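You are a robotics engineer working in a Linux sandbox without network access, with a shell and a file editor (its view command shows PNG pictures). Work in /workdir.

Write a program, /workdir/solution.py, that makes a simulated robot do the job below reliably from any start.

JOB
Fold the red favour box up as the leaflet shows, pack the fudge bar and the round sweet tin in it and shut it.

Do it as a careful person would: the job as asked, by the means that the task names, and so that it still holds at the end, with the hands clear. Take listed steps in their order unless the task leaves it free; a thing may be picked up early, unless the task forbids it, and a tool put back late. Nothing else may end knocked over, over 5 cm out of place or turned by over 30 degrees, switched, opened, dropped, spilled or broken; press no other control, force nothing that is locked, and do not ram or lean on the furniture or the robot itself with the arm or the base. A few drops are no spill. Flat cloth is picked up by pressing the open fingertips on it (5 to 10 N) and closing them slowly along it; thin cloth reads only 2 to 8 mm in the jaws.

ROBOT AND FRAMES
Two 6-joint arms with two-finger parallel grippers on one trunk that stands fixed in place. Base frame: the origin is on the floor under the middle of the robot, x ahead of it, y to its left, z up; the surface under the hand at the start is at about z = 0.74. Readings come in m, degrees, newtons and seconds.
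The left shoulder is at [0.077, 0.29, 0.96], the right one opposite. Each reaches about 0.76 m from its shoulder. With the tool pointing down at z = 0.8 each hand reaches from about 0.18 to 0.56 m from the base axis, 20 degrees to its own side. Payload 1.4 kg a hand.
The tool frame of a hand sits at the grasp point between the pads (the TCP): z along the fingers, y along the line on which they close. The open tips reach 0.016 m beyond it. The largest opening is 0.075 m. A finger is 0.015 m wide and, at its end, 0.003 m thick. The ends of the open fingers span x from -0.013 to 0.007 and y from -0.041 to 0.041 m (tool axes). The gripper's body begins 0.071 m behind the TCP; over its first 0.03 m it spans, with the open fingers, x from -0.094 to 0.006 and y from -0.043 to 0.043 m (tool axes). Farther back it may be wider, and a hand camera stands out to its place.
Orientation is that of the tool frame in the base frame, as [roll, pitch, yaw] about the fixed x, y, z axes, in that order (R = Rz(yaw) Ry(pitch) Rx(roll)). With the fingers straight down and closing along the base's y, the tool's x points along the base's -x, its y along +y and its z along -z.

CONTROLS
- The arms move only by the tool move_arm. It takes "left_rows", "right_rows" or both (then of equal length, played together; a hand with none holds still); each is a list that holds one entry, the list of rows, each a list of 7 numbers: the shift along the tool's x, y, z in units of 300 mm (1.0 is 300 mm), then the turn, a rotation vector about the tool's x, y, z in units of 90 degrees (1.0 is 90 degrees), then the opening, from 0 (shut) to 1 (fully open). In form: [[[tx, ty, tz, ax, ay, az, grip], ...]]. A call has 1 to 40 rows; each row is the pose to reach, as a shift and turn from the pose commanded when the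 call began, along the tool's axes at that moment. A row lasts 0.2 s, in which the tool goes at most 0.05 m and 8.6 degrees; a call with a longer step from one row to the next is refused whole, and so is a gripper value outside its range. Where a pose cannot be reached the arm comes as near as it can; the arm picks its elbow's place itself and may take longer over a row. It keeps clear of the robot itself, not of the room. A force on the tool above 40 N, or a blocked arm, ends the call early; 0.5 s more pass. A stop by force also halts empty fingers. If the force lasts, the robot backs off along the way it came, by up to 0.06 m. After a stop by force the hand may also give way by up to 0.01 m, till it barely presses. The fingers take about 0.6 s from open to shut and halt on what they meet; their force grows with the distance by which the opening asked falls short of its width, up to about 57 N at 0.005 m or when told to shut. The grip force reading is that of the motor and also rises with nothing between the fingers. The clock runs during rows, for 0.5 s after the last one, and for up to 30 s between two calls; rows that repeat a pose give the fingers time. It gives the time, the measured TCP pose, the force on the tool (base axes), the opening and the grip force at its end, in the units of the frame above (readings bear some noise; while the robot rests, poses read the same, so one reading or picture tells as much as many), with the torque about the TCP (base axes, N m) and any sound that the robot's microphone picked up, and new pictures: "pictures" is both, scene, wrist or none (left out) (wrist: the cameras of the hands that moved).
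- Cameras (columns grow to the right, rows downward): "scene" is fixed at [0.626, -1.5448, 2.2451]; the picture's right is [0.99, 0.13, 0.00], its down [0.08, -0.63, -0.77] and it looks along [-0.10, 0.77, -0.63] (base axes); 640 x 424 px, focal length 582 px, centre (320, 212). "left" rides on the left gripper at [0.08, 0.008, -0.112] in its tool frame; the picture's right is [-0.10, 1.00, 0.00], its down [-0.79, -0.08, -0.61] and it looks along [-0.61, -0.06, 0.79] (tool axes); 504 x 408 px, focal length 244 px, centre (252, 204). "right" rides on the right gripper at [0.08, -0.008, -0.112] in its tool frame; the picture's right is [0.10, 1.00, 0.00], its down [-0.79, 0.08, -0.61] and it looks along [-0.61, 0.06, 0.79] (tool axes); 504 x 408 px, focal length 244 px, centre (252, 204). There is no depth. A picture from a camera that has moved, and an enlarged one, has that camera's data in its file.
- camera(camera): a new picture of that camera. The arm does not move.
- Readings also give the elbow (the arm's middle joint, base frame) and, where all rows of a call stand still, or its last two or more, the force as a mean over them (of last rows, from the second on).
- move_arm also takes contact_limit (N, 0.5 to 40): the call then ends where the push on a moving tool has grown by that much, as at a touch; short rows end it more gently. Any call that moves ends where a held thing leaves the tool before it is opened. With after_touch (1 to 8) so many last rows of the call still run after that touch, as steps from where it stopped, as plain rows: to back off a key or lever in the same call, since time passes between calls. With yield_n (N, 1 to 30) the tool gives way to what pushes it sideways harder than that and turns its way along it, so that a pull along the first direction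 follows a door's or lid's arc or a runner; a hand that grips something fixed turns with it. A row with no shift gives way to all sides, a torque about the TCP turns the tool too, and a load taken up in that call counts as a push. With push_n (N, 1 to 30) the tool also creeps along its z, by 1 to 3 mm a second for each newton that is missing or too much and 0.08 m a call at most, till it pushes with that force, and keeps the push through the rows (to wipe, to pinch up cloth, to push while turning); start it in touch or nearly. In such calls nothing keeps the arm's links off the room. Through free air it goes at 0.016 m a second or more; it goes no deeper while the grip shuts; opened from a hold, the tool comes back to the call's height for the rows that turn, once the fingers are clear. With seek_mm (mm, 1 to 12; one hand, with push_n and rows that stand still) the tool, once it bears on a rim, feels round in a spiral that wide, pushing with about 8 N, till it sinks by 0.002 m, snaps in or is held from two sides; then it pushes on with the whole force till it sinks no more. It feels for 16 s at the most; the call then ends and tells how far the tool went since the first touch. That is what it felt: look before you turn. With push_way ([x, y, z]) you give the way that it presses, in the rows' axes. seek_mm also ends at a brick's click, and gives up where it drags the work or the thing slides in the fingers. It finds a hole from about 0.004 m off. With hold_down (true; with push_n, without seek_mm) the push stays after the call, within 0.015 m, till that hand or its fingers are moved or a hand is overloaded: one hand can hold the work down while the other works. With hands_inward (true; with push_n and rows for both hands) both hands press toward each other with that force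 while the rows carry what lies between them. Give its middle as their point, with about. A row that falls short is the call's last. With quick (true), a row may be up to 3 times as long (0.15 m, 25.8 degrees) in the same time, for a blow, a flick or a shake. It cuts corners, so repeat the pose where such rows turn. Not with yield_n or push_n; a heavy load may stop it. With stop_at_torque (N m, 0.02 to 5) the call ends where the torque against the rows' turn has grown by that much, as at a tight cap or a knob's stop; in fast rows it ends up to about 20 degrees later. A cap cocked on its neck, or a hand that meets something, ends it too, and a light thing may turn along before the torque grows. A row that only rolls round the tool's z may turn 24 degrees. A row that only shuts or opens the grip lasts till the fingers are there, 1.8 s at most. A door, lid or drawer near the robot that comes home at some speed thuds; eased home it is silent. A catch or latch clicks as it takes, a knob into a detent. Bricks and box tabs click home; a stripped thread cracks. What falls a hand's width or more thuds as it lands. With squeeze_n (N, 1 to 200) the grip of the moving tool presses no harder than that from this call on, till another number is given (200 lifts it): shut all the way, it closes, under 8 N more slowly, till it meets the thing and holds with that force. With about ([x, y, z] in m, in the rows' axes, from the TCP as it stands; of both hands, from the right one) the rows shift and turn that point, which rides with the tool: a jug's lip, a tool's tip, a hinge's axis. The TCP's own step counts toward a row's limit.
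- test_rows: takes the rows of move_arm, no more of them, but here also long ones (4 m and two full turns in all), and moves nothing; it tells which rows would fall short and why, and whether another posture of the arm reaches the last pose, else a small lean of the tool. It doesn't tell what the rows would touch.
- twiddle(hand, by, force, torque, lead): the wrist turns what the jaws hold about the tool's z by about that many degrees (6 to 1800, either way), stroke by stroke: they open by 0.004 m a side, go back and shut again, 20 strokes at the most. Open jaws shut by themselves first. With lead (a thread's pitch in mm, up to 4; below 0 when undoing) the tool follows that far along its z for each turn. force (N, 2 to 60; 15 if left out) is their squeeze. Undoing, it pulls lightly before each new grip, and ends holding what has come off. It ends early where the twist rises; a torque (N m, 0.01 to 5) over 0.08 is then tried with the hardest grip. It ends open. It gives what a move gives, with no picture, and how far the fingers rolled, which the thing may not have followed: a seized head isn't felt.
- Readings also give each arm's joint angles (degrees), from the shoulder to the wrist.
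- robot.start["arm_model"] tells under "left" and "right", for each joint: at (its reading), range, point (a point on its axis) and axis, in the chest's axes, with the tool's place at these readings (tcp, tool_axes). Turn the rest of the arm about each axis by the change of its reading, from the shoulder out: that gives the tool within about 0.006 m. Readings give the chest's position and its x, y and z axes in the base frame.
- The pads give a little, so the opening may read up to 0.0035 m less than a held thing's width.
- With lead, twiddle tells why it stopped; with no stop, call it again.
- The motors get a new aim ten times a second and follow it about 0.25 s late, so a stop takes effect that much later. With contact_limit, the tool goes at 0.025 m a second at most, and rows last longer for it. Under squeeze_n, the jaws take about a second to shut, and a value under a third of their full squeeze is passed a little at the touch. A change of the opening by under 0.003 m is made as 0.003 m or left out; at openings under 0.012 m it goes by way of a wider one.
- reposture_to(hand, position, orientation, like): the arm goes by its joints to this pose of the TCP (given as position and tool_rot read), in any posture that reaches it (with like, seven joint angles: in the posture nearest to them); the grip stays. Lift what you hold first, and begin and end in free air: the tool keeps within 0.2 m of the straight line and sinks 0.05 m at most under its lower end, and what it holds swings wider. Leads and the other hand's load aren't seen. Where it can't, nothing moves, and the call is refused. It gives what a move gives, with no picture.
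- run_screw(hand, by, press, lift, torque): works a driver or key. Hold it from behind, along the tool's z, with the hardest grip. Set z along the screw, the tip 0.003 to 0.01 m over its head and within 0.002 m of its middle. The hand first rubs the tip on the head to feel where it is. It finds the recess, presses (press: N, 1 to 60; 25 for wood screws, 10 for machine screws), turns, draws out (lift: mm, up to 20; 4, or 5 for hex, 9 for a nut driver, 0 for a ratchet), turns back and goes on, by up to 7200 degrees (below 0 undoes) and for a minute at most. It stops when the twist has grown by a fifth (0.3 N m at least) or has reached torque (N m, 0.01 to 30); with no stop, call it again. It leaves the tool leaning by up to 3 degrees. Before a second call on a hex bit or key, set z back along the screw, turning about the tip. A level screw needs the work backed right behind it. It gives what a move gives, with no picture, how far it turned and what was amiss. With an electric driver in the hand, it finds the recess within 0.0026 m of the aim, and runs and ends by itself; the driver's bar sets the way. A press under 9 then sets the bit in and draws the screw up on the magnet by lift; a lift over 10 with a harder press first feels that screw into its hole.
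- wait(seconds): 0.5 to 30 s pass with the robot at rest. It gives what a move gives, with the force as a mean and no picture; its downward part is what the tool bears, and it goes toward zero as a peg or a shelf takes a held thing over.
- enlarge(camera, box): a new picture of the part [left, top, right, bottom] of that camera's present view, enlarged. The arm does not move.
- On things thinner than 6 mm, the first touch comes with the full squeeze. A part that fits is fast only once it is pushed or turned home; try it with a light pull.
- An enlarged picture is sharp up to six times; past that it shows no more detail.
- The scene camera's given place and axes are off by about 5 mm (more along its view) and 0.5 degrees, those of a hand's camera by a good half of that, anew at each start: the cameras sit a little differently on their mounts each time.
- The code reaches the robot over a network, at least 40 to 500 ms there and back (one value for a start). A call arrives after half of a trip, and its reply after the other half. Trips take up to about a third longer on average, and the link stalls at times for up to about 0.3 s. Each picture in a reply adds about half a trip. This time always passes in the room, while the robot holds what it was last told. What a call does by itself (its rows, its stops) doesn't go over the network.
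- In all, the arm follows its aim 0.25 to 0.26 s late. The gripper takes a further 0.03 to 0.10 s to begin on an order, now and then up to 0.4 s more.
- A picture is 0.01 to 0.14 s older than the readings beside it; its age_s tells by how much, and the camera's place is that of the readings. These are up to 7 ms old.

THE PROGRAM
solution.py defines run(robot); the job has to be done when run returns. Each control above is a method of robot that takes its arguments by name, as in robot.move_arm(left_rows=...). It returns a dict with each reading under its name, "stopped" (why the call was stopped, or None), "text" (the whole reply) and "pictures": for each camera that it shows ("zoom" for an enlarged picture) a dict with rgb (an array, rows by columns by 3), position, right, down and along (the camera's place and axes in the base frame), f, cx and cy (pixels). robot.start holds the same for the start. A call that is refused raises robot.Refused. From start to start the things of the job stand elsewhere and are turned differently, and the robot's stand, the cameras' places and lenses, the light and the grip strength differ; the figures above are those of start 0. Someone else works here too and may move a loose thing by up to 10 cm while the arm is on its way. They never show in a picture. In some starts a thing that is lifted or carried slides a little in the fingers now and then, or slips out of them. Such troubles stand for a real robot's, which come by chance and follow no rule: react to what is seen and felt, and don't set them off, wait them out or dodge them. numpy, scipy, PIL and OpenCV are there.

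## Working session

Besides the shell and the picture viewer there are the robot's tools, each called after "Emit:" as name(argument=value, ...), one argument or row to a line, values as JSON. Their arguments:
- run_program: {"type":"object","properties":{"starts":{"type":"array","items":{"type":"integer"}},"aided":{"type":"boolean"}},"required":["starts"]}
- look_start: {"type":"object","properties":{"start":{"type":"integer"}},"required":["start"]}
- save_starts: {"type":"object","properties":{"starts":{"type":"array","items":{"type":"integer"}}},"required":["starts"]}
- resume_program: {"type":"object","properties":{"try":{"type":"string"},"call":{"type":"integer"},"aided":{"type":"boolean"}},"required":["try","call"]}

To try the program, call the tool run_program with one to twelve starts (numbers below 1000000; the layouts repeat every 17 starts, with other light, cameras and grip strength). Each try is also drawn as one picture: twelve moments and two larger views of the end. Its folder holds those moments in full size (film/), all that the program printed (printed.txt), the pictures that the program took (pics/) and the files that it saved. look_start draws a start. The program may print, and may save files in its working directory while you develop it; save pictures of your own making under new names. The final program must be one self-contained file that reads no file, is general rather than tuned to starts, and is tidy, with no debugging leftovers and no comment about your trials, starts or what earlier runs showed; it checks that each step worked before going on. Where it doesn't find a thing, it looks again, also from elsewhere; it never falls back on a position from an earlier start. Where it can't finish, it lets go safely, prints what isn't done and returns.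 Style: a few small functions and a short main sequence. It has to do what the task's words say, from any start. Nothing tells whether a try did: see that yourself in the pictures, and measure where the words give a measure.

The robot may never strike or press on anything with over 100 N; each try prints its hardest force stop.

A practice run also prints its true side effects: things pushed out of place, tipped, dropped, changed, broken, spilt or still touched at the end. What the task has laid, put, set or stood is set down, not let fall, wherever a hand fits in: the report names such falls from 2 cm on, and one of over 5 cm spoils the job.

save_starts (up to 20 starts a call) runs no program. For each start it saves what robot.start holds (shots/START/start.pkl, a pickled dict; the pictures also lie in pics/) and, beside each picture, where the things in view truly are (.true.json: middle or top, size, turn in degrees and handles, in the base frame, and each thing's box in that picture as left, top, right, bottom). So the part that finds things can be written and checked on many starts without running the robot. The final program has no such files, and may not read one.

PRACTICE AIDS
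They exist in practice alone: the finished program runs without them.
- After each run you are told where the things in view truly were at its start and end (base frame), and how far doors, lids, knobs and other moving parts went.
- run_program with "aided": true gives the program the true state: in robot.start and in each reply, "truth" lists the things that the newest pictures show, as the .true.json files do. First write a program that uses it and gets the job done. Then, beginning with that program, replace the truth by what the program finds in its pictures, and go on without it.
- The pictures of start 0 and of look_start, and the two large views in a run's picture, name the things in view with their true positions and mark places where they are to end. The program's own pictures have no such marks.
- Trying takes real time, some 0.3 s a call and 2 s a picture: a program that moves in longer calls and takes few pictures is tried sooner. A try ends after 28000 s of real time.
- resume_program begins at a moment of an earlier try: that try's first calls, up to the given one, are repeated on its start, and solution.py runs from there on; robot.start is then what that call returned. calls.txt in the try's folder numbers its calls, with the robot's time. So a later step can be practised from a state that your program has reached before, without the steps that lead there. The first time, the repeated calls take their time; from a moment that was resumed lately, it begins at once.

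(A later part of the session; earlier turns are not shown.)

```bash
cd /workdir/dev; cat harness.py; cat exp.py; cat go.py; cat logs two py; cat ed.py
```

```text
# ================= dev harness
import builtins,pickle,base64,zlib,traceback,time,sys,copy
from PIL import Image
np.set_printoptions(precision=1,suppress=True,linewidth=200)
_log=open('log.txt','w');DEV=dict(n=0,T={},k=0);CHEAT=0;FILM=SPLIT=()
def print(*a): builtins.print(*a,file=_log,flush=True)
def LOCAL(rig): return type(rig.robot).__name__=='Sim'
def abbr(n): return ''.join(w[0] for w in n.split())
def I(v): return ' '.join(str(int(round(x))) for x in v)
def caller(skip=('approach','begin','<genexpr>','watch','_look','_plan','_move')):
    f=sys._getframe(2)
    while f.f_code.co_name in skip: f=f.f_back
    return f.f_code.co_name
_call=Rig.call
def _logged(rig,control,**kw):
    r=_call(rig,control,**kw);DEV['n']+=1
    for x in r.get('truth',[]): DEV['T'][x['name'].replace('red favour box ','')]=dict(x,n=DEV['n'])
    for l in r.get('text','').split('\n'):
        if l and not l.startswith(('clock','left_','right_','chest')) and not any(k in l for k in('joints allow','as was asked','its own','taken','so far')): print('!NOTE',DEV['n'],re.sub(r'; the commanded.*|\(the readings are.*|out of reach, approached as far as the arm can: row \d+|the force on the tool passed its limit','',l)[:150])
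    for a in rig.arms:
        if a.hand+'_rows' in kw and re.search("short by|leant on",r['text']):
            K=a.links(a.joints);b=hull(K,a.width);g=np.min([norm(b-b.clip(*k),axis=-1) for k in TRUNK],0)-BALL_RADIUS;f=cdist(b,np.linspace(K[0,:3,3]-.03*Z,K[2,:3,3],20)).min(1)-BALL_RADIUS+(BALL_LINK<3);h=a.gaps(K,a.width,None)[1,0]
            print('!NEAR',*[f'{n} {v.min()*1000:.0f} L{BALL_LINK[v.argmin()]}({I(BALL_CENTRE[v.argmin()]*1000)})@{I(b[v.argmin()]*1000)};' for n,v in(('trunk',g),('self',f),('any',h))])
    if r.get('stopped') and LOCAL(rig): print('!STOP',r['stopped'])
    return r
Rig.call=_logged
def tbox():
    b=DEV['T']['red favour box'];return pose(b['centre'],b['yaw']*Z)
def tang(c): return DEV['T'].get(c,{}).get('now',0)
def tstr(every=False):
    if 'red favour box' not in DEV['T']: return ''
    b=DEV['T']['red favour box'];old=DEV.setdefault('old',{});o=f"[{b['centre'][0]*1000:.0f} {b['centre'][1]*1000:.0f} {b['yaw']:.0f}"+(f" z{b['centre'][2]*1000-741.4:.0f} t{b.get('tilt')}]" if b.get('tilt') else ']')
    if not every and o==old.get('box'): o=''
    else: old['box']=o
    for c in CREASES:
        if abs(tang(c)-(0 if every else old.get(c,0)))>1.9 and not(every and 'r w' not in c[:0] and c[:4] in('left','righ') and 'wing' not in c and tang(c.split()[0]+' outer wall')>88): o+=f" {abbr(c)}:{tang(c):.0f}";old[c]=tang(c)
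    return o
def estr(rig): return '('+I(rig.tracker.state[[0,1,5]]*(1000,1000,1))+') '+' '.join(f"{abbr(c)}:{rig.angle(c):.0f}" for c in CREASES if c not in rig.known)
def show(arm,tag='',pt=TIP*Z):
    rig=arm.rig;B=inv(rig.box);t=''
    if LOCAL(rig): t=' '.join(f"{a}/{abbr(b) if b in PANELS else b}={f:.0f}" for (a,b),f in rig.robot.touch.items() if f>.5 and a[0]==arm.hand[0].upper() and not(b=='front wall' and f>45));rig.robot.touch.clear()
    print('.',DEV['n'],tag,arm.hand[0],I(apply(B@arm.tool,pt)*1000),'e',I((apply(B@arm.tool,pt)-apply(B@arm.goal,pt))*1000),'F',I(B[:3,:3]@rig.readings[arm.hand+'_ft_force']),f"w{arm.width*1000:.1f}/{rig.readings[arm.hand+'_grip_force'] if not LOCAL(rig) else 0:.0f}",tstr(),t)
def save(im,name=None):
    DEV['k']+=1;Image.fromarray(im).save(f"{name or 'z'}{DEV['k']}.png")
EYE=(.15,.55,.3)
def zoom(rig,at=(0,.03,.06),half=.2):
    if LOCAL(rig): save(rig.robot.view(apply(rig.box,np.add(at,EYE)),apply(rig.box,at),150*norm(EYE)/half))
_m=Arm.move
def _move(arm,*steps,**k):
    for part in [[s] for s in steps] if caller() in SPLIT else [steps]:
        try: _m(arm,*part,**k)
        finally:
            show(arm,caller()[-9:]+(' <'+I(-10*part[0].pose[:3,2]@arm.rig.box[:3,:3])+'|'+I(10*part[0].pose[:3,0]@arm.rig.box[:3,:3])+'>' if caller() in SPLIT else ''),part[-1].point)
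            if caller() in FILM: zoom(arm.rig)
Arm.move=_move
_p=Arm.plan
def _plan(arm,*steps):
    S=_p(arm,*steps);c=[arm.strain(s)[1][:,0] for s in S]
    if np.max(c)>15: print('?' if np.max(c)<100 else '!','plan',caller(),arm.hand[0],*[f'{i}:'+''.join(f'{n}{v:.0f}' for n,v in zip('jch',r) if v>15) for i,r in enumerate(c) if r.max()>15])
    return S
Arm.plan=_plan
def digest(rgb): return zlib.crc32(np.ascontiguousarray(rgb[::7,::7]).tobytes())
_V=View.__init__
def _view(v,camera,picture,arms):
    _V(v,camera,picture,arms);DEV.setdefault('views',[]).append((camera,{k:digest(x) if k=='rgb' else x for k,x in picture.items()},arms))
View.__init__=_view
def freeze(rig):
    return dict(dev=DEV,arms=[{k:v for k,v in a.__dict__.items() if k!='rig'} for a in rig.arms],tracker=rig.tracker.__dict__,room=dict(things=rig.room.things,lean=np.float16(rig.room.lean),to_edge=np.float16(rig.room.to_edge.clip(-.05,.1)),to_tall=np.float16(rig.room.to_tall.clip(-.1,.2))),
            rig={k:v for k,v in rig.__dict__.items() if k not in('robot','readings','left','right','arms','tracker','room')},readings={k:v for k,v in rig.readings.items() if k not in('pictures','truth','arm_model')})
_l=Rig.look;_f=Tracker.fit
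def _fit(t,*a):
    r=_f(t,*a);DEV['fit']=r[2],r[3];DEV['nf']=DEV.get('nf',0)+1;return r
Tracker.fit=_fit
def _look(rig,*a,**k):
    st=freeze(rig);st.pop('room');st=copy.deepcopy(st);t=rig.tracker;err=views=None
    try: views=_l(rig,*a,**k)
    except Failed as e: err=e
    st.update(views=DEV.pop('views'),T=DEV['T'],after=t.state,caller=caller());pickle.dump(st,open(f"look{DEV['n']:04d}.pkl",'wb'))
    q=f"{DEV['fit'][1].sum()/max(1,DEV['fit'][0].sum()):.2f}"+'*'*(DEV.pop('nf')-1)
    if 'red favour box' not in DEV['T']: print('!' if err else '+',DEV['n'],'look',caller(),q,estr(rig))
    else:
        true=np.r_[tbox()[:2,3],turn_of(tbox())[2]];d=t.state[[0,1,5]]-true
        if caller()=='look_round': DEV['off']=d*(1,1,0)
        d=(d-DEV['off'])*(1000,1000,1);bad=[c for c in CREASES if abs(rig.angle(c)-tang(c))>5 and DEV['T'].get(c,{}).get('n',0)>DEV['n']-3 and rig.known.get(c)!=90]
        wrong=err or bad or (abs(d)>(4,4,2)).any()
        print('!' if wrong else '+',DEV['n'],'look',caller(),q,'LOST'*bool(err),'d',I(d),*[f"{abbr(c)}:{rig.angle(c):.0f}/{tang(c):.0f}" for c in CREASES if c in bad or c in st['rig']['bent']])
        if CHEAT and wrong:
            views=views or [];t.__dict__.update(st['tracker']);t.state[[0,1,5]]=true+DEV['off'];rig.bent=set();err=None
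            for c in CREASES:
                if c not in rig.known: t.state[slot(c)]=tang(c)
    if err: raise err
    return views
Rig.look=_look
def mark(rig,name):
    pickle.dump(freeze(rig),open(f'mark_{name}.pkl','wb'));print('MARK',name,DEV['n'],f"t={rig.readings['clock']:.0f}",tstr(True) or estr(rig))
    if LOCAL(rig): pickle.dump(rig.robot,open(f'sim_{name}.pkl','wb'))
def restore(robot,st):
    rig=Rig.__new__(Rig);rig.__dict__.update(st['rig']);rig.robot=robot;rig.readings=st['readings'];DEV.update(st['dev']);DEV['k']=0
    rig.tracker=Tracker.__new__(Tracker);rig.tracker.__dict__.update(st['tracker']);rig.room=Room();rig.room.__dict__.update(st.get('room',{}))
    rig.left,rig.right=rig.arms=Arm.__new__(Arm),Arm.__new__(Arm)
    for a,d in zip(rig.arms,st['arms']): a.__dict__.update(d);a.rig=rig
    return rig
def run(robot):
    if RESUME:
        marks=pickle.loads(zlib.decompress(base64.b64decode(RESUME)))
        rig=restore(robot,min(marks,key=lambda m:sum(norm(np.subtract(m['readings'][k],robot.start[k])) for k in('left_position','right_position'))))
    else:
        rig=Rig(robot)
        for x in robot.start.get('truth',[]): DEV['T'][x['name'].replace('red favour box ','')]=x
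    try: stages(rig)
    except Exception: print('!',(lambda t:t.strip().split(chr(10))[-1] if "Failed:" in t else t[-700:])(traceback.format_exc(-3)));show(rig.left);show(rig.right);zoom(rig)
_follow=Arm.follow
def _checked(arm,rows,**o):
    q=np.array([r[0] for r in rows]);m=np.minimum(q-LOWEST,HIGHEST-q).min(0)
    if m.min()<0: print('!LIMIT',arm.hand,m)
    return _follow(arm,rows,**o)
Arm.follow=_checked
_sight=Rig.sight;_survey=Room.survey
def _sighted(rig,name,centre,reach):
    x=lambda:DEV['T'].get({'sweet tin':'round sweet tin'}.get(name,name))
    if LOCAL(rig):
        rig.call('wait',seconds=.5)
        if x(): rig.room.things[name]=pose(np.add(x()['centre'],SIZES[name]*Z/2)+DEV['off'],x()['yaw']*Z*(name=='fudge bar'))
        return
    o='MISSED'
    try:
        _sight(rig,name,centre,reach);T=rig.room.things[name];o=I(T[:3,3]*1000)
        if x(): o='d '+I((T[:3,3]-SIZES[name]*Z/2-x()['centre']-DEV['off'])*1000)+f" {(turn_of(T)[2]-x()['yaw']+90)%180-90:.0f}"*(name=='fudge bar')
    finally:
        print('!' if o=='MISSED' else '+',DEV['n'],'sight',name[:5],f"{DEV['score']:.2f}",o)
        pickle.dump(dict(freeze(rig),views=DEV.pop('views'),T=DEV['T'],after=rig.tracker.state,args=(name,centre,reach)),open(f"sight{DEV['n']:04d}.pkl",'wb'))
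Rig.sight=_sighted
_best=best_outline
def best_outline(*a):
    r=_best(*a);DEV['score']=r[0]
    return r
def _surveyed(room,panels):
    if not LOCAL(sys._getframe(1).f_locals['rig']): return _survey(room,panels)
    room.__dict__.update(pickle.load(open('/workdir/dev/rooms.pkl','rb'))[START%17])
Room.survey=_surveyed
def where(rig,panel,*at):
    return I(1000*apply(inv(rig.box)@panel_poses(rig.robot.body('floor'),[tang(c) for c in CREASES])[panel],mm(*at,0)))
def ranges(arm,*steps):
    C=np.array([arm.strain(s)[1] for s in steps]);ok=C[:,0]<IMPOSSIBLE
    print('M ok',*[f'{o.sum()}' for o in ok],'all',*[f"{I(-10*steps[1].pose[i,:3,2]@arm.rig.box[:3,:3])}|{I(10*steps[1].pose[i,:3,0]@arm.rig.box[:3,:3])}:{I(C[:,:,i].max(0))};" for i in np.flatnonzero(ok.sum(0)>=ok.sum(0).max())[::2]])
def stages(rig):
    L,R=rig.arms
    S=dict(sur=(survey,rig),front=(fold_front_wall,rig),back=(fold_back_wall,rig),ears=(fold_all_ears,rig),sr=(fold_side,R),sl=(fold_side,L),wl=(fold_wing,L),wr=(fold_wing,R),tuck=(fold_tuck,rig),toD=(carry,R,SHUT_ZONE),fudge=(pack,R,GOODS[0]),tin=(pack,R,GOODS[1]),shut=(shut_lid,rig),end=(clear_hands,rig))
    K=list(S)
    for name in (K[K.index(TODO[0].split('-')[0]):K.index(TODO[0].split('-')[1])+1] if '-' in TODO[0] else TODO):
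        step=S.get(name) or (globals()['st_'+name],rig)
        attempt(rig,*step) if RETRY else step[0](*step[1:])
        mark(rig,name)
RETRY=0
def st_lock(rig):
    clear_hands(rig);s=rig.robot
    for h in FOOT: s.d.eq_active[s.m.equality(h).id]=1
    s.set_angles({'wall':90,'ear':90})
    for a in rig.arms: rig.known|=flap(a,90,90,90)|{"front wall": 90, "back wall": 90}
    rig.look()
def st_w88(rig):
    rig.robot.set_angles({'wing':86});rig.expect({'left lid wing':88,'right lid wing':88});rig.look()
"""go.py real|local START[,START] stage,stage [from=mark[@rundir]] [set=code] [k=v sim options]"""
import sys,os,glob,zlib,base64,pickle,re,time
os.environ['OPENBLAS_NUM_THREADS']='1'
sys.path.insert(0,'/workdir/dev')
mode,starts,todo=sys.argv[1],sys.argv[2].split(','),sys.argv[3].split(',');opt=dict(a.split('=',1) for a in sys.argv[4:]);start=int(starts[0])
frm=opt.pop('from',None);cols=int(opt.pop('cols',4));exp=opt.pop('exp','exp.py');show=opt.pop('v','.?!M');wd=opt.pop('wd',f'/tmp/loc{start}');res=''
if frm:
    M=[]
    for s in starts:
        if mode=='local': f=f'{wd}/mark_{frm}.pkl'
        else: f=sorted(glob.glob(f"/workdir/runs/{frm.split('@')[1] if '@' in frm else ''}*_start{s}/mark_{frm.split('@')[0]}.pkl"))[-1]
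        M.append(pickle.load(open(f,'rb')))
        if mode=='real': print('resume try',f.split('/')[-2],'call',M[-1]['dev']['n'])
    res=base64.b64encode(zlib.compress(pickle.dumps(M))).decode()
src=''.join(open(f).read() for f in sorted(glob.glob('/workdir/dev/src/*.py')))+open('/workdir/dev/harness.py').read()+open('/workdir/dev/'+exp).read()+f'\nSTART={start}\nTODO={todo!r}\nRESUME={res!r}\n'+opt.pop('set','')+'\n'
if mode=='real': open('/workdir/solution.py','w').write(src);sys.exit()
import sim,util
os.makedirs(wd,exist_ok=True);os.chdir(wd)
for f in glob.glob('*.png')+glob.glob('look*'): os.remove(f)
open('prog.py','w').write(src);t0=time.time()
robot=pickle.load(open(f'sim_{frm}.pkl','rb')) if frm else sim.Sim(start,**{k:eval(v) for k,v in opt.items()})
G={};exec(compile(src,wd+'/prog.py','exec'),G);G['run'](robot)
print(''.join(l for l in open('log.txt') if (l[0] in show or l[0] not in '.+?!M') and not re.match(r'\. \d+ (end_front|let_go)',l)),f'real {time.time()-t0:.0f}s')
f=sorted(glob.glob('z*.png'),key=lambda s:int(re.findall(r'\d+',s)[0]))
if f: util.montage(f,cols,'/workdir/pics/z.png')
#!/bin/bash
# logs RUN : notable lines of each start's log
for d in /workdir/runs/$1*; do echo "== ${d##*/}"; grep -B${B:-0} -v -E "^[${X:-.+}] " $d/log.txt | grep -v -E "^--|so far" | cut -c1-${W:-150}; done
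#!/bin/bash
# two A B args... : run the replica on two starts
cd /workdir/dev; a=$1; b=$2; shift 2
for s in $a $b; do timeout 570 python3 go.py local $s "$@" > /tmp/o$s 2>&1 & done; wait
for s in $a $b; do echo "== $s"; grep -B${B:-0} -v '^\. ' /tmp/o$s | grep -v '^--' | cut -c1-170; done
#!/bin/bash
cd /workdir/dev; PYTHONPATH=/workdir/dev:$PYTHONPATH exec python3 "$@"
"""edit helpers: fn(file,text) replaces/adds top-level defs or methods by name; sub(file,a,b)"""
import re,glob
def path(f): return glob.glob(f'/workdir/dev/src/{f}_*.py')[0] if len(f)==1 else '/workdir/dev/'+f
def sub(f,a,b):
    s=open(path(f)).read();assert s.count(a)==1,(s.count(a),a);open(path(f),'w').write(s.replace(a,b))
def span(s,name,ind):
    m=re.search(rf'^{ind}(def|class) {name}\b',s,re.M);assert m,name
    e=re.compile(rf'\n+(?=^ {{0,{len(ind)}}}[^\s]|\Z)',re.M).search(s,m.end());return m.start(),e.start()
def fn(f,text,name=None):
    text=text.strip('\n');ind,_,nm=re.match(r'( *)(def|class) (\w+)',text).groups();s=open(path(f)).read();i,j=span(s,name or nm,ind);open(path(f),'w').write(s[:i]+text+s[j:])
def rm(f,name,ind=''):
    s=open(path(f)).read();i,j=span(s,name,ind);open(path(f),'w').write(s[:i]+s[j:].lstrip('\n'))
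def show(f,*names):
    s=open(path(f)).read()
    for n in names:
        ind=re.search(rf'^( *)(def|class) {n}\b',s,re.M)[1];i,j=span(s,n,ind);print(s[i:j])
```

```bash
cd /workdir/dev; ls ../runs | tail -12; sed -n '/MARK front/,/MARK back/p' ../runs/061_start14/log.txt | cut -c1-150; echo; sed -n '/MARK front/,/MARK back/p' ../runs/061_start3/log.txt | cut -c1-150
```

```text
057_start0
057_start12
057_start5
058_start0
058_start12
058_start14
059_start14
059_start3
059_start8
060_start8
061_start14
061_start3
MARK front 92 t=147 [364 180 -86] fw:75
+ 96 look hold 0.88  d 1 1 0 fw:75/75
+ 100 look hold 0.82  d 1 1 0
. 101 hold l -55 -74 28 e 0 1 -2 F 0 1 1 w2.3/50 [363 180 -86] 
. 102 end_front l -56 -68 28 e 0 3 -1 F 0 -1 8 w2.3/50 [367 179 -86] fw:81 
. 104 pin r 95 84 -2 e 3 -6 -3 F 4 -2 25 w0.0/38 [366 179 -86] 
. 105 ift_floor l -57 -31 105 e -1 2 -1 F -2 4 -1 w2.3/50 [380 182 -87 z39 t35] fw:71 bw:34 
. 106 ift_floor r 95 85 56 e 0 1 -2 F 0 0 -2 w0.0/39 [380 181 -87 z39 t34] 
. 107 ift_floor l -55 -78 29 e 0 -8 0 F -4 -2 16 w2.3/50 [354 179 -86] fw:84 bw:25 
. 108 end_front l -54 -46 22 e 1 0 2 F -1 -1 6 w2.3/50 [364 178 -86] fw:136 
. 110 end_front l -56 -77 29 e -1 -6 0 F -1 -2 12 w2.3/50 [355 179 -86] fw:84 
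+ 113 look overfold_front 0.81  d 1 0 0 bw:25/25
. 115 pin r 98 -29 -3 e 2 -4 -5 F 2 -2 16 w0.0/38 [356 179 -86] 
. 116 let_go l -80 -68 79 e 0 6 0 F 1 0 -1 w40.3/0  fw:79 
+ 120 look fold_back_wall 0.82  d 1 1 0 fw:79/79
. 122 back_wall l -70 -112 126 e 2 5 2 F 1 2 3 w74.7/0 [343 183 -80] fw:77 bw:139 l:21 rfe:-3 rbe:-8 rlw:-12 llw:10 
. 124 back_wall l -112 159 190 e -1 2 -1 F 1 -3 0 w75.0/0 [343 183 -79] bw:62 l:6 rbe:-1 rlw:-1 llw:1 
. 125 back_wall r 96 -26 3 e -3 3 5 F 0 0 3 w0.0/39 [343 183 -80] 
+ 128 look fold_back_wall 0.73*  d 1 1 1 bw:63/62
MARK back 128 t=227 [343 183 -80] fw:76 bw:62 l:6 rfe:-2

MARK front 119 t=147 [338 37 -84] fw:74
+ 123 look hold 0.83  d -1 -1 0 fw:74/74
! plan hold l 0:h464 1:h39
+ 127 look hold 0.75  d -1 -1 0
. 128 hold l -55 -75 29 e 0 0 -2 F 0 -1 4 w2.3/57 [338 37 -83] 
. 129 end_front l -55 -68 29 e 0 2 -1 F -3 -2 10 w2.3/57 [342 37 -83] fw:81 
. 130 carry l -42 -63 29 e -1 0 0 F -3 -2 4 w2.3/56 [346 24 -85] 
. 131 end_front l -57 -71 29 e -1 0 -1 F -5 -3 17 w2.3/56  
+ 134 look carry 0.80  d -1 -1 0
. 135 end_front l -56 -72 29 e -1 0 0 F 1 0 10 w2.3/58  
. 137 pin r 95 86 0 e 3 -4 -2 F 0 0 19 w0.0/44  
. 138 ift_floor l -56 -33 107 e -1 1 0 F -1 3 -1 w2.3/57 [360 26 -85 z40 t35] fw:69 bw:35 
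. 139 ift_floor r 93 89 59 e -1 3 0 F 0 0 -1 w0.0/44 [360 25 -85 z39 t35] 
. 140 ift_floor l -56 -75 29 e -1 -3 0 F -4 -3 16 w2.3/57 [341 22 -86] fw:82 bw:26 
. 141 end_front l -54 -43 21 e 1 3 0 F -1 1 8 w2.3/57 [351 24 -84] fw:134 
. 143 end_front l -56 -78 30 e -1 -6 0 F -1 -1 2 w2.3/58 [337 22 -86] fw:83 
! 146 look overfold_front 0.70**  d -9 0 -1 bw:24/25
. 148 pin r 95 -8 -2 e -1 -3 -3 F 7 -5 22 w0.0/43 [346 23 -85] fw:81 
. 149 let_go l -77 -77 79 e 1 2 -1 F 0 0 0 w40.3/0  fw:77 
+ 153 look fold_back_wall 0.75  d -1 -1 0 fw:77/77
. 155 back_wall l -84 -118 126 e -3 -5 -1 F -1 -1 3 w74.9/0 [346 24 -85] bw:133 l:7 
. 157 back_wall l -113 159 191 e 0 2 1 F 0 -2 -1 w74.9/0 [349 24 -86] bw:56 l:-1 llw:-31 
. 158 back_wall r 94 -5 2 e -2 1 3 F 1 -2 6 w0.0/44  
! 161 look fold_back_wall 0.69**  d -1 -1 0 bw:55/56 llw:-0/-31
MARK back 161 t=226 [349 24 -86] fw:77 bw:56 llw:-31
```

```bash
cd /workdir/dev; for r in 058_start12 059_start8; do sed -n '/MARK front/,/MARK back/p' ../runs/$r/log.txt | cut -c1-150 | tail -14; echo; done; cat tun.py
```

```text
. 112 ift_floor l -56 -30 107 e -1 2 -1 F 0 2 -1 w2.2 [382 194 -88 z39 t35] fw:70 bw:35 
. 113 ift_floor r 98 90 56 e -1 3 -1 F 0 1 -2 w0.0  
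. 114 ift_floor l -55 -76 30 e 0 -5 0 F 0 0 4 w2.2 [358 193 -87] fw:84 bw:26 
. 115 end_front l -54 -43 22 e 2 1 1 F -1 1 7 w2.2 [370 192 -86] fw:135 
. 117 end_front l -55 -76 30 e 0 -6 0 F 0 -1 8 w2.2 [358 193 -87] fw:83 
+ 120 look overfold_front 147/153 38/42 39/63  d 0 1 0 bw:25/26 l:0/-0
. 122 pin r 99 -28 -5 e 3 -3 -7 F 6 -4 18 w0.0  
. 123 let_go l -78 -69 81 e 0 5 1 F 1 0 -1 w40.1  fw:77 
+ 127 look fold_back_wall 160/172 29/36  d 0 1 0 fw:77/77
. 128 back_wall l -67 -129 139 e 0 0 0 F 0 2 1 w75.1 [357 194 -86] bw:131 l:8 
. 130 back_wall l -111 158 191 e 0 0 1 F 1 -1 0 w75.1  bw:67 l:1 
. 131 back_wall r 98 -26 -1 e -1 1 5 F 0 -1 5 w0.0  
+ 134 look fold_back_wall 159/165 7/14 96/128  d 0 1 -1 bw:66/67 l:2/1
MARK back 134 t=200 [357 194 -86] fw:77 bw:67

. 155 carry l -54 -69 30 e 0 -11 0 F -1 -4 12 w2.2 [336 205 -89] fw:85 
. 156 end_front l -55 -72 29 e -1 -1 0 F -2 1 8 w2.2  fw:82 
+ 159 look carry 0.89  d 0 1 0
? plan pin r 0:h52 1:c27h52 2:c27h52
. 161 pin r 100 -4 -3 e 4 1 -4 F 3 -3 19 w0.0  
. 162 let_go l -81 -76 79 e -1 2 1 F 0 0 -1 w40.2  fw:78 
+ 166 look fold_back_wall 0.84  d 0 1 0 fw:78/78
!NOTE 167 left hand  (row 35: the arm would meet the robot's body; short by 0.017 m and 0.0 degrees)
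!NEAR trunk 21 L6(4 -1 9)@182 279 881; self 88 L6(-36 -10 -60)@144 280 951; any 21 L6(4 -1 9)@182 279 881;
. 168 back_wall l -64 -116 150 e 1 13 11 F 1 0 0 w75.0 [336 206 -89] bw:126 l:8 
. 170 back_wall l -111 161 190 e -1 3 -1 F 2 -3 -1 w75.0  bw:66 l:1 
. 171 back_wall r 100 -1 5 e -1 2 6 F 0 -1 3 w0.0  
+ 174 look fold_back_wall 0.81  d 0 0 0 bw:66/66
MARK back 174 t=256 [336 206 -89] fw:78 bw:66

"""tun.py run:look 'code' : replan from a saved look, print least card gap on each leg"""
import sys,os,glob,pickle
os.chdir('/tmp');exec(''.join(open(f).read() for f in sorted(glob.glob('/workdir/dev/src/*.py')))+open('/workdir/dev/harness.py').read());print=builtins.print
for a in sys.argv[1].split(','):
    run,n=a.split(':');st=pickle.load(open(f'/workdir/runs/{run}/look{int(n):04d}.pkl','rb'));st['room']=pickle.load(open(f'/workdir/runs/{run}/mark_sur.pkl','rb'))['room'];rig=restore(None,st);L,R=rig.arms
    def approach(arm,*steps):
        S=arm.plan(*steps);o=''
        for a,b in zip(S,S[1:]):
            g=arm.gaps(link_poses(arm.hand,joints_for(arm.hand,np.array([blend(a.pose,b.pose,s) for s in np.linspace(0,1,9)]))),b.jaws,b.panels)[0].min(0)+(BALL_RADIUS<.006)
            o+=f" [{g.min()*1000:.0f}] {I(-10*b.pose[:3,2]@rig.box[:3,:3])}|{I(10*b.pose[:3,0]@rig.box[:3,:3])}"
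        print(o);raise Failed
    with suppress(Failed): exec(sys.argv[2])
```

```bash
cd /workdir/dev; cat > /tmp/c1.py <<'E'
carry=lambda *a:0
def pin(*a):pass
let_go=pin
print(I(-10*R.tool[:3,2]@rig.box[:3,:3]),'|',I(10*R.tool[:3,0]@rig.box[:3,:3]),I(rig.tracker.state[SLIDE]*(1000,1000,1)))
fold_back_wall(rig)
E
./py tun.py 061_start14:120,061_start3:153,059_start8:166 "$(cat /tmp/c1.py)"; for r in 059_start3 059_start14; do grep -A6 'look fold_back_wall' ../runs/$r/log.txt | head -6| cut -c1-150; done; cat sim.py | head -70
```

```text
8 -3 5 | -4 -9 0 358 179 -86
 [12] -9 -4 3|2 -9 -4 [-20] -9 -4 3|1 -7 -7 [-7] -9 -4 3|-1 -5 -9 [-8] -7 -4 5|-5 -2 -9 [-4] -8 -3 5|-4 -3 -9 [-8] -9 -2 3|3 -9 4 [-8] -10 0 3|2 -8 6 [-4] -7 -1 7|-6 -4 -7 [3] -8 -3 5|-4 -3 -9 [8] -8 -3 5|-4 -3 -9
8 -4 5 | -4 -9 0 344 23 -85
 [9] -8 -2 5|1 -9 -3 [-13] -8 -2 5|-1 -8 -6 [-2] -7 -2 7|-4 -6 -7 [0] -7 -2 7|-6 -3 -7 [16] -7 0 7|-6 -4 -7 [-4] -8 4 3|0 -5 8 [-8] -8 4 3|-2 -8 6 [-12] -9 0 5|-4 -4 -8 [3] -8 -2 5|-4 -3 -9 [8] -8 -2 5|-4 -3 -9
7 -5 5 | -6 -8 1 336 206 -89
? plan fold_back_wall l 7:c16
 [6] -8 -4 3|3 -9 -4 [-17] -8 -4 3|1 -7 -7 [-7] -8 -4 3|-1 -5 -9 [-9] -7 -5 5|-5 -2 -9 [-4] -7 -3 7|-6 -4 -7 [-9] -9 -2 3|4 -8 4 [-5] -9 1 5|1 -9 4 [-6] -6 -1 8|-7 -5 -6 [4] -8 -3 5|-4 -3 -9 [6] -8 -3 5|-4 -3 -9
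+ 145 look fold_back_wall 0.74  d 0 -1 0 fw:78/78
. 146 back_wall l -77 -129 137 e -3 -1 -3 F 0 1 1 w74.9  bw:132 l:8 
. 148 back_wall l -113 158 192 e -1 1 1 F 0 4 0 w74.9  bw:68 l:1 
. 149 back_wall r 97 -8 3 e 0 0 3 F -1 0 1 w0.0  
+ 152 look fold_back_wall 0.74  d 0 -1 0 bw:68/68
MARK back 152 t=220 [344 7 -86] fw:78 bw:68
+ 120 look fold_back_wall 0.83  d 1 1 0 fw:78/78
. 121 back_wall l -66 -129 140 e 0 0 1 F -1 3 1 w75.0 [357 183 -86] bw:130 l:8 
. 123 back_wall l -111 160 191 e 0 3 1 F 2 -3 -1 w75.0  bw:68 l:1 
. 124 back_wall r 97 -26 3 e -1 3 5 F 1 0 2 w0.0  
+ 127 look fold_back_wall 0.78  d 2 0 0 bw:69/68
MARK back 127 t=228 [357 183 -86] fw:78 bw:68
"""Local MuJoCo stand-in for the robot API (dev only)."""
import mujoco,pickle,json,sys,copy
from scipy.spatial import ConvexHull
from PIL import Image
exec(open('/workdir/dev/src/a_geom.py').read())
import util
LINKS=[(T[:3,3],a) for T,a in zip(LINK_SHIFTS,LINK_AXES)]
KP=np.array([400,400,400,22,15,15.]);KD=np.array([25,25,18,1.2,.7,.3]);DEAD=np.array([.05,.25,.2,.5,.55,.5])
def S(v): return ' '.join(f'{x:.6g}' for x in np.ravel(v))
def quat(T): return S(np.roll(Rotation.from_matrix(T[:3,:3]).as_quat(),1))
def prism(o,t=CARD/2): return np.r_[o+t*Z,o-t*Z]
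def boxv(c,h): return np.array([np.add(c,np.multiply(h,(a,b,d))) for a in(-1,1) for b in(-1,1) for d in(-1,1)])
def cyl(a,b,r,n=10):
    a,b=np.array(a,float),np.array(b,float);u=unit(np.cross(b-a,[.3,.5,.8]));v=unit(np.cross(b-a,u))
    return np.array([p+r*(u*cos(t)+v*sin(t)) for p in(a,b) for t in np.arange(n)*360/n])
SECT=[(16,-5,4.7,0,2.2),(13,-7.5,6.1,0,2.5),(-71,-75,7,1.5,17.5),(-10,-28,5.5,2,5.4),(-35,-54,6,2.5,15),(-71,-54,6,3,20),(-45,-71,5,3,18),(-51,-94,5,3,20),(-71,-94,5,3,20),(-35,-54,5,3,14),(-45,-71,5,3,19),(-60,-71,5,3,19)]
def fing(i,j,sd): return np.array([(x,sd*y,z) for z,x0,x1,y0,y1 in SECT[i:j+1] for x in(x0,x1) for y in(y0,y1)])/1000
RED=(200,55,45);DARK=(60,58,56)
class Refused(Exception): pass
class Sim:
    Refused=Refused
    def __init__(s,n,box=None,K=3.3,yld=29,mu=.7,mucard=.4,rho=.6,seed=None,err=1):
        rng=s.rng=np.random.default_rng(n if seed is None else seed);st=util.start(n%17);tr=util.truth(n%17);s.yld=np.radians(yld)
        b=tr['red favour box'];box=box or (*b['centre'][:2],b['yaw'])
        s.vis=[];A=[];s.sc=st['pictures']['scene']
        def mesh(body,v,col,name=None,cls='hand',draw=True):
            k=len(A);A.append(f'<mesh name="m{k}" vertex="{S(v)}"/>')
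            if draw: s.vis.append((body,v,col))
            return f'<geom name="{name or body}#{k}" type="mesh" mesh="m{k}" class="{cls}"/>'
        def bx(body,c,h,col,cls,name=None,draw=True):
            A.append('')
            if draw: s.vis.append((body,boxv(c,h),col))
            return f'<geom name="{name or body}#{len(A)-1}" type="box" pos="{S(c)}" size="{S(h)}" class="{cls}"/>'
        def cap(body,a,b,r,col,name):
            A.append('');s.vis.append((body,cyl(a,b,r),col));return f'<geom name="{name}#{len(A)-1}" type="capsule" fromto="{S([a,b])}" size="{r}" class="hand"/>'
        def panel(nm):
            p=PANELS[nm];o=p.outline;g=''
            if nm=='floor':
                s.vis.append((nm,prism(o),RED));g=bx(nm,(0,0,0),(.099,.0665,.0014),RED,'card',draw=False)
                for sd in(1,-1):
                    g+=bx(nm,(sd*.106,0,0),(.0022,.0665,.0014),RED,'card',draw=False)
                    for y,h in((0,.02),(.058,.0085),(-.058,.0085)): g+=bx(nm,(sd*.1014,y,0),(.0024,h,.0014),RED,'card',draw=False)
                head=f'<body name="floor" pos="{box[0]} {box[1]} {TABLE+CARD/2}" quat="{quat(pose(turn=box[2]*Z))}"><freejoint name="floor"/><site name="lefta" pos="-.1013 0 .0018"/><site name="righta" pos=".1013 0 .0018"/>'
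            else:
                if len(o)==4:
                    s.vis.append((nm,prism(o),RED));h=np.ptp(o,axis=0)/2+CARD/2*Z
                    if 'inner' in nm:h[1]=.0615
                    g=bx(nm,(o.max(0)+o.min(0))/2,h,RED,'card',draw=False)
                else: g=mesh(nm,prism(o),RED,cls='card')
                if 'inner' in nm:
                    for y in(.0348,-.0348): g+=bx(nm,(np.sign(o[0,0])*.245,y,0),(.0015,.0135,.0012),(220,200,190),'card')
                    g+=f'<site name="{nm.split()[0]}b" pos="{np.sign(o[0,0])*.2435} 0 0"/>'
                l=apply(inv(p.hinge),o);k=K*np.ptp(l[abs(l[:,1])<1e-4,0])*(.5 if 'top' in nm or 'inner' in nm else 1)
                head=f'<body name="{nm}"><joint name="{nm}" pos="{S(p.hinge[:3,3])}" axis="{S(p.hinge[:3,0])}" stiffness="{k}" damping="{k*.02}" frictionloss="{k*.075}" solimpfriction=".999 .9999 .001" solreffriction=".004 1" armature="4e-5" range="{-6 if "ear" in nm else -2} 171"/>'
            return head+g+''.join(panel(c) for c in PANELS if PANELS[c].parent==nm)+'</body>'
        s.off={};s.shift={};s.mount={};s.tmount={};arms='';act=''
        for h in FOOT:
            s.off[h]=np.r_[rng.normal(0,.15,3),rng.normal(0,1.8,3)]*err;s.shift[h]=np.r_[np.radians(s.off[h][3])*.24,0,0]+rng.normal(0,.002,3)*err
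            T=pose(st[h+'_position'],Rotation.from_euler('xyz',st[h+'_tool_rot'],degrees=True).as_rotvec(degrees=True));p=st['pictures'][h]
            s.mount[h]=inv(T)@pose(p['position'],Rotation.from_matrix(np.stack([p['right'],p['down'],p['along']],1)).as_rotvec(degrees=True))
            s.tmount[h]=s.mount[h]@pose(rng.normal(0,.0025,3)*err,rng.normal(0,.2,3)*err)
            a='';H=h[0].upper()
            for i,(sh,ax) in enumerate(LINKS):
                nm=f'{h}{i}';a+=f'<body name="{nm}" gravcomp="1" pos="{S(FOOT[h]+s.shift[h] if i==0 else sh)}"><inertial pos="{S(CENTRES[i])}" mass="{max(.2,MASSES[i])}" diaginertia=".002 .002 .002"/><joint name="{nm}" axis="{S(ax)}" damping="{KD[i]}" armature=".01" frictionloss="{np.radians(DEAD[i])*KP[i]*rng.uniform(.8,1.25)}" solimpfriction=".999 .9999 .001" solreffriction=".004 1"/>'
                act+=f'<position name="{nm}" joint="{nm}" kp="{KP[i]}"/>'
                if i==1:a+=cap(nm,(0,0,.05),(0,0,.264),.035,(225,225,225),H+'upper')
                if i==2:a+=cap(nm,(-.06,0,.04),(-.06,0,.245),.032,(225,225,225),H+'fore')
                if i==3:a+=cap(nm,(-.045,0,.01),(-.06,0,.074),.03,DARK,H+'wrist')
                if i==4:a+=cap(nm,(0,0,-.01),(0,0,.06),.03,DARK,H+'motor')
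            a+=f'<body name="{h}" gravcomp="1" pos="{S(-WRIST)}">'+bx(h,(-.044,0,-.086),(.05,.043,.015),DARK,'hand',H+'rails')+bx(h,(.04,0,-.116),(.045,.012,.005),DARK,'hand',H+'bracket',False)
```

```bash
cd /workdir/dev; head -3 map.py pl.py base.py lay.py ld.py | cut -c1-260; wc -l map.py pl.py base.py; cat base.py map.py
```

```text
==> map.py <==
from dry import *
import itertools,multiprocessing as mp
XS=(.3,.34,.38,.42,.46);YS=(0,.08,.16,.22,.28);WS=(-105,-90,-75,-60,-45)

==> pl.py <==
from ld import *
import types,time
R=pickle.load(open('rooms.pkl','rb'));I=[];PL={}

==> base.py <==
import os;os.environ['OPENBLAS_NUM_THREADS']='1'
import glob,util,pickle,sys
for _f in sorted(glob.glob('/workdir/dev/src/*.py')): exec(compile(open(_f).read(),_f,'exec'))

==> lay.py <==
from util import *
ims=[]
for s in range(17):

==> ld.py <==
from base import *
import zlib,json,copy
from PIL import Image
   8 map.py
  19 pl.py
   9 base.py
  36 total
import os;os.environ['OPENBLAS_NUM_THREADS']='1'
import glob,util,pickle,sys
for _f in sorted(glob.glob('/workdir/dev/src/*.py')): exec(compile(open(_f).read(),_f,'exec'))
np.set_printoptions(precision=1,suppress=True,linewidth=200)
LAY=[(*b['centre'][:2],b['yaw']) for s in range(17) for b in [util.truth(s)['red favour box']]]
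def boxpose(x,y,yaw): return pose((x,y,TABLE+CARD/2),yaw*Z)
def margin(hand,T,w=0):
    q=joints_for(hand,T);b=hull(link_poses(hand,q),w)
    return min((q-LOWEST).min(),(HIGHEST-q).min()),(norm(b-b.clip(*BEAM),axis=1)-BALL_RADIUS).min()
from dry import *
import itertools,multiprocessing as mp
XS=(.3,.34,.38,.42,.46);YS=(0,.08,.16,.22,.28);WS=(-105,-90,-75,-60,-45)
def job(a): return cost(globals()[a[0]],a[1:])
if __name__=='__main__':
    with mp.Pool(2) as P:
        for f in sys.argv[1:]:
            np.save(f'/tmp/map_{f}.npy',np.reshape(P.map(job,list(itertools.product([f],XS,YS,WS))),(5,5,5)))
```

```bash
cd /workdir/dev; cat dry.py pl.py | cut -c1-240; sed -n '/^class Tracker/,/def camera/p' src/b_vision.py; grep -n "^SLIDE\|^TILT\|^ANGLES\|^ERRORS\|^JITTER" src/b_vision.py
```

```text
from base import *
import time,types
class Mock:
    def __init__(s): s.start=util.start(15)
    def wait(s,**k): return {}
LOG=[]
def put(arm,q,w):
    T=link_poses(arm.hand,q)[-1];r=arm.rig.readings;arm.aim=q;arm.jaws=w
    r[arm.hand+'_position']=T[:3,3];r[arm.hand+'_tool_rot']=Rotation.from_matrix(T[:3,:3]).as_euler('xyz',degrees=True);r[arm.hand+'_gripper_width']=max(w,WID[0])
WID=[.0028]
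def _move(arm,*steps,**k):
    for s in steps:
        q,c=arm.strain(s);c=c[:,0]
        if s.panels is None:
            c[1]=0;b=hull(link_poses(arm.hand,q[0]),s.jaws);c[2]=300*(((BALL_MARGIN-(arm.rig.room.gap(b)-BALL_RADIUS))/.022).max().clip(0))**4
        LOG.append((sys._getframe(1).f_code.co_name,c,q[0]));put(arm,q[0],s.jaws)
Arm.move=_move;Arm.travel=lambda a,s:put(a,a.solve(s.pose),s.jaws);Arm.trim=lambda a:0;Rig.look=lambda r,*a:0
def rig_at(p,**ang):
    rig=Rig(MOCK);rig.expect_box(on_table(*p));LOG.clear();WID[0]=.0028
    for c in CREASES:
        a=''.join(w[0] for w in c.split())
        if a in ang:
            rig.expect({c:ang[a]})
            if ang[a]==90:rig.known[c]=90
    for a in rig.arms: put(a,joints_for(a.hand,hand_at((.3,p[1]-.04-.3*a.side,.98),-Z,-X)),JAWS)
    return rig
MOCK=Mock()
W=dict(fw=76,bw=55);E=dict(W,rfe=74,rbe=74,lfe=74,lbe=74);R=dict(E,fw=90,bw=90,rfe=90,rbe=90,row=90,rwt=90,riw=90);F=dict(R,lfe=90,lbe=90,low=90,lwt=90,liw=90);G=dict(F,llw=88,rlw=88,tf=53)
def front(p): r=rig_at(p);fold_front_wall(r)
def back(p): r=rig_at(p,fw=80);fold_back_wall(r)
def earsL(p): r=rig_at(p,**W);fold_ears(r.left,148,60)
def earsR(p): r=rig_at(p,**W);fold_ears(r.right,148,60)
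def raiseR(p): r=rig_at(p,**E);raise_flap(r.right)
def lockR(p): r=rig_at(p,**E,row=45);prop_walls(r);WID[0]=.0086;roll_flap(r.right);r.expect(flap(r.right,90,90,90));seat_tabs(r.right)
def ears2(p): r=rig_at(p,**R);fold_ears(r.left,174,80)
def raiseL(p): r=rig_at(p,**R);raise_flap(r.left)
def lockL(p): r=rig_at(p,**R,low=45);hold(r.right);WID[0]=.0086;roll_flap(r.left);r.expect(flap(r.left,90,90,90));seat_tabs(r.left)
def wingL(p): r=rig_at(p,**F);fold_wing(r.left)
def wingR(p): r=rig_at(p,**F,llw=88);fold_wing(r.right)
def tuck(p): r=rig_at(p,**F,llw=88,rlw=88);fold_tuck(r)
def shut(p): r=rig_at(p,**G);shut_lid(r)
def cost(f,p):
    try: f(p)
    except Failed as e: return 9999
    return min(9999,max(c.sum() for n,c,q in LOG))
def detail(f,p):
    try: f(p)
    except Failed as e: print(e)
    print(f.__name__,p,*[f'{i}{n[:4]}:'+''.join(f'{k}{v:.0f}' for k,v in zip('jch',c) if v>8) for i,(n,c,q) in enumerate(LOG) if c.max()>8])
from ld import *
import types,time
R=pickle.load(open('rooms.pkl','rb'));I=[];PL={}
def px(p): return np.int32(((np.array([.95,.65])-p[...,:2])/.004)[...,::-1])
for s in R:
    st=pickle.load(open(looks(f'051_start{s}')[7],'rb'));r=Rig.__new__(Rig);r.tracker=Tracker({});r.tracker.state=st['after'].copy();r.known={};r.bent=set();r.room=room=Room();room.__dict__.update(R[s])
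    for n,tn in zip(GOODS,('fudge bar','round sweet tin')): x=st['T'][tn];room.things[n]=pose(np.add(x['centre'],SIZES[n]*Z/2),x['yaw']*Z)
    G=np.stack(np.meshgrid(.95-.004*np.arange(220),.65-.004*np.arange(290),[TABLE+.005],indexing='ij'),-1)[:,:,0]
    im=np.uint8(np.stack([200*(room.to_tall[cell_of(G)]<0),70*(room.to_edge[cell_of(G)]>0),255*(room.gap_to('board',G)<0)],-1)).copy();o=f'{s} {r.tracker.state[SLIDE]*(100,100,1)}'
    yaw=r.tracker.state[5];t0=time.time()
    F={c:90 for c in CREASES if 'lid' not in c and 'tuck' not in c}
    for z,ang,col in((PINCH_ZONE,{},(255,255,255)),(SIDE_ZONE,{'front wall':82},(255,255,0)),(SIDE_ZONE,{'back wall':58},(0,255,255)),(WING_ZONE,F,0),(TUCK_ZONE,F,0),(SHUT_ZONE,F,(255,120,255))):
        r.expect(ang);p=free_place(r,*z);W=way_to(r,p);w=min([1]+[room.gap(apply(B@inv(r.box)@T,RIMS[n][0])).min() for B in W for n,T in r.panels().items()]);r.expect_box(on_table(*p));PL.setdefault(s,[]).append(p);P=r.panels();g=min(room.g
        o+=' | '+' '.join(f'{v:.0f}' for v in r.tracker.state[SLIDE]*(100,100,1))+f' g{g*1000:.0f}'*bool(g<.02)+f' w{w*1000:.0f}'*bool(w<.012)+''.join(f' h{v*1000:.0f}' for h in z[2:] for v in room.gap(apply(r.box,mm(h))) if v<.02)
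        if col:
            for n,T in P.items(): cv2.polylines(im,[px(apply(T,PANELS[n].outline))],1,col)
    print(o,round(time.time()-t0));I.append(im)
grid(I,4)
pickle.dump(PL,open('/tmp/pl.pkl','wb'))
class Tracker:
    """A Kalman filter for the box's pose, its crease angles and the errors of the arms and the cameras.

    It is fed with the edges of the box and of the fingers in the pictures.
    """

    def __init__(self, mounts):
        self.mounts, self.state = mounts, np.zeros(88)
        self.doubt = np.diag(np.r_[[1] * 22, ERROR_SPREAD, ERROR_SPREAD, JITTER_SPREAD, JITTER_SPREAD,
                                   MOUNT_SPREAD, MOUNT_SPREAD, 2.5 * MOUNT_SPREAD]**2)

    def links(self, hand, joints):
        return true_links(hand, joints, self.state[ERRORS[hand]])

    def reset(self, index, spread, value=None):
        """Forget what was known of these entries of the state."""
        index = np.arange(len(self.state))[index]
        self.doubt[index] = self.doubt[:, index] = 0
        self.doubt[index, index] = np.square(spread)
        if value is not None:
            self.state[index] = value

    def mount(self, view, state):
        return self.mounts[view.camera] @ pose(*np.split(state[..., MOUNT[view.camera]], 2, -1))

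    def camera(self, view, state):
3:SLIDE, TILT, ANGLES = [0, 1, 5], [2, 3, 4], slice(6, 22)
4:ERRORS = {"left": slice(22, 40), "right": slice(40, 58)}
5:JITTER = {"left": slice(58, 64), "right": slice(64, 70)}
8:JITTER_SPREAD = np.repeat([0.0006, 0.13], 3)
```

```bash
cd /workdir/dev; mv dry.py map.py mapshow.py old/ 2>/dev/null; cat > kin.py <<'E'
"""kinematic dry run: ./py kin.py STARTS stages [seed]; reports tight clearances and big joint turns"""
from base import *
import time,copy
ROOMS=pickle.load(open('/workdir/dev/rooms.pkl','rb'))
def abbr(n): return ''.join(w[0] for w in n.split())
def I(v): return ' '.join(str(int(round(x))) for x in v)
def caller(skip=('approach','begin','<genexpr>','watch','_plan','_move','_travel','slip_under','grip_lightly')):
    f=sys._getframe(2)
    while f.f_code.co_name in skip: f=f.f_back
    c=f.f_locals.get('crease');return f.f_code.co_name+('_'+abbr(c) if isinstance(c,str) else '')
class Mock:
    def __init__(s,n): s.start=util.start(n%17)
LOG={};WID=[.0023];FAST=[1];TRACE=[]
def note(key,v,txt):
    if key not in LOG or v<LOG[key][0]: LOG[key]=(v,txt)
def put(arm,q,w):
    T=link_poses(arm.hand,q)[-1];r=arm.rig.readings;arm.aim=q
    r[arm.hand+'_position']=T[:3,3];r[arm.hand+'_tool_rot']=Rotation.from_matrix(T[:3,:3]).as_euler('xyz',degrees=True);r[arm.hand+'_gripper_width']=max(w,SIZES[arm.load][1] if arm.load else WID[0])
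def card_gap(arm,q,w,P):
    b=hull(arm.links(q),w);return np.array([distance_to_panel(n,T,b) for n,T in P.items()])-BALL_RADIUS
def att(rig,T): return f"{I(-10*T[:3,2]@rig.box[:3,:3])}|{I(10*T[:3,0]@rig.box[:3,:3])}"
def _move(arm,*steps,**k):
    who=caller()+'.'+arm.hand[0];rig=arm.rig;WID[0]=.0085 if 'roll_fl' in who else .0023;rig.clicks=2
    for s in steps:
        A,P0,w0,q0=arm.goal,getattr(arm,'P',None),arm.jaws,arm.aim;worst=(1,'')
        for u in (.2,.4,.6,.8,1):
            q=arm.solve(blend(A,s.pose,u));w=max(CARD,w0+u*(s.jaws-w0))
            note((who,'lim'),min((q-LOWEST).min(),(HIGHEST-q).min())/1000,'')
            h=arm.gaps(arm.links(q),w,None)[1,0]+(BALL_RADIUS<.0035);note((who,'hard'),h.min()-.008,f'L{BALL_LINK[h.argmin()]}')
            if s.panels and P0:
                P={n:blend(P0[n]@pose(c),T@pose(c),u)@pose(-c) for n,T in s.panels.items() for c in [PANELS[n].outline.mean(0)]}
                g=card_gap(arm,q,w,P)+(BALL_RADIUS<.006);i,j=np.unravel_index(g.argmin(),g.shape);t=f'{abbr(list(P)[i])}/L{BALL_LINK[j]}({I(BALL_CENTRE[j]*1000)})';note((who,'card'),g.min()-.003,t);worst=min(worst,(g.min(),t))
                g=card_gap(arm.other,arm.other.joints,arm.other.width,P)+(BALL_RADIUS<.0095);i,j=np.unravel_index(g.argmin(),g.shape);note((who,'oth'),g.min()-.006,f'{abbr(list(P)[i])}/L{BALL_LINK[j]}')
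        note((who,'turn'),(50-abs(q-q0).max())/1000,'');put(arm,q,s.jaws);arm.jaws=s.jaws;arm.P=s.panels
        TRACE.append((who,f"[{worst[0]*1000:.0f} {worst[1] if worst[0]<.01 else ''}] {att(rig,s.pose)} q {I(q)}"))
_t=Arm.travel
def _travel(arm,s):
    if not FAST[0]: _t(arm,s)
    put(arm,arm.solve(s.pose),s.jaws);arm.jaws=s.jaws;arm.P=s.panels
_p=Arm.plan
def _plan(arm,*steps):
    S=_p(arm,*steps);c=np.array([arm.strain(s)[1][:,0] for s in S]);i,j=np.unravel_index(c.argmax(),c.shape);note((caller()+'.'+arm.hand[0],'cost'),(80-c.max())/1000,f"{i}{'jch'[j]}");return S
TYP={'front wall':77,'back wall':66}
def _look(rig,*a):
    for c in rig.bent:
        if rig.angle(c)>60 and c in TYP and not(c=='front wall' and any(a.has_box for a in rig.arms)) and rig.angle(c)<80: rig.tracker.state[slot(c)]=TYP[c]
        if 'ear' in c and rig.angle(c)>80: rig.tracker.state[slot(c)]=84
        if 'wing' in c and rig.angle(c)>80: rig.tracker.state[slot(c)]=85
    rig.bent.clear();return []
Arm.move=_move;Arm.travel=_travel;Arm.plan=_plan;Arm.trim=Arm.synchronise=lambda a:0;Arm.follow=lambda a,*r,**k:0;Rig.look=_look;Rig.call=lambda *a,**k:{};Rig.sight=lambda *a:0
def rig_at(n,seed=0,place=None,**ang):
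    rig=Rig(Mock(n));rig.expect_box(on_table(*(place if place is not None else LAY[n%17])));LOG.clear();TRACE.clear();g=np.random.default_rng(n+1000*seed)
    for h in FOOT: rig.tracker.state[ERRORS[h].start+np.arange(9,12)]=g.normal(0,2.2,3)*(seed>0)
    if place is None:
        rig.room.__dict__.update(copy.deepcopy(ROOMS[n%17]));tr=util.truth(n%17)
        for nm,tn in zip(GOODS,('fudge bar','round sweet tin')): x=tr[tn];rig.room.things[nm]=pose(np.add(x['centre'],SIZES[nm]*Z/2),x['yaw']*Z)
    for c in CREASES:
        if abbr(c) in ang:
            rig.expect({c:ang[abbr(c)]})
            if ang[abbr(c)]==90:rig.known[c]=90
    rig.bent.clear()
    for a in rig.arms: put(a,joints_for(a.hand,hand_at((.3,rig.box[1,3]-.04-.3*a.side,.98),-Z,X)),JAWS)
    return rig
def report():
    off=dict(lim=0,hard=8,card=3,oth=6);o=[]
    for (who,k),(v,t) in LOG.items():
        if v<0: o.append(f"{who} {k} {v*1000+off[k] if k in off else dict(turn=50,cost=80)[k]-v*1000:.0f} {t}".strip())
    LOG.clear();return '; '.join(o)
def stages(rig):
    L,R=rig.arms
    return dict(front=(fold_front_wall,rig),back=(fold_back_wall,rig),ears=(fold_all_ears,rig),sr=(fold_side,R),sl=(fold_side,L),wl=(fold_wing,L),wr=(fold_wing,R),tuck=(fold_tuck,rig),toD=(carry,R,SHUT_ZONE),fudge=(pack,R,GOODS[0]),tin=(pack,R,GOODS[1]),shut=(shut_lid,rig))
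def job(a):
    n,show,seed=a;rig=rig_at(n,seed);o='';t0=time.time();S=stages(rig)
    for name,st in S.items():
        try: st[0](*st[1:]);e=''
        except Failed as x: e=f' FAILED {x}'
        r=report()
        if name in show or show==['all'] or e: o+=f"{n} {name} ({I(rig.tracker.state[SLIDE]*(100,100,1))}) {r}{e}\n"*bool(r or e)
        if e or name==show[-1]: break
    return o
if __name__=='__main__':
    import multiprocessing as mp
    t0=time.time();FAST[0]='slow' not in sys.argv
    with mp.Pool(2) as P: print(''.join(P.map(job,[(int(n),sys.argv[2].split(','),int((sys.argv[3:]+[0])[0])) for n in (range(17) if sys.argv[1]=='all' else sys.argv[1].split(','))],1)),f'{time.time()-t0:.0f}s')
E
./py kin.py 12,14 all
```

```text
multiprocessing.pool.RemoteTraceback: 
"""
Traceback (most recent call last):
  File "/workdir/dev/kin.py", line 73, in job
    n,show,seed=a;rig=rig_at(n,seed);o='';t0=time.time();S=stages(rig)
                      ~~~~~~^^^^^^^^
  File "/workdir/dev/kin.py", line 55, in rig_at
    rig.room.__dict__.update(copy.deepcopy(ROOMS[n%17]));tr=util.truth(n%17)
                                           ~~~~~^^^^^^
KeyError: 14
"""

The above exception was the direct cause of the following exception:

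Traceback (most recent call last):
  File "/workdir/dev/kin.py", line 84, in <module>
    with mp.Pool(2) as P: print(''.join(P.map(job,[(int(n),sys.argv[2].split(','),int((sys.argv[3:]+[0])[0])) for n in (range(17) if sys.argv[1]=='all' else sys.argv[1].split(','))],1)),f'{time.time()-t0:.0f}s')
                                        ~~~~~^^^^^^^^^^^^^^^^^^^^^^^^^^^^^^^^^^^^^^^^^^^^^^^^^^^^^^^^^^^^^^^^^^^^^^^^^^^^^^^^^^^^^^^^^^^^^^^^^^^^^^^^^^^^^^^^^^^^^^^^^^^^^^^^^^^^^^^^^^^
KeyError: 14
```

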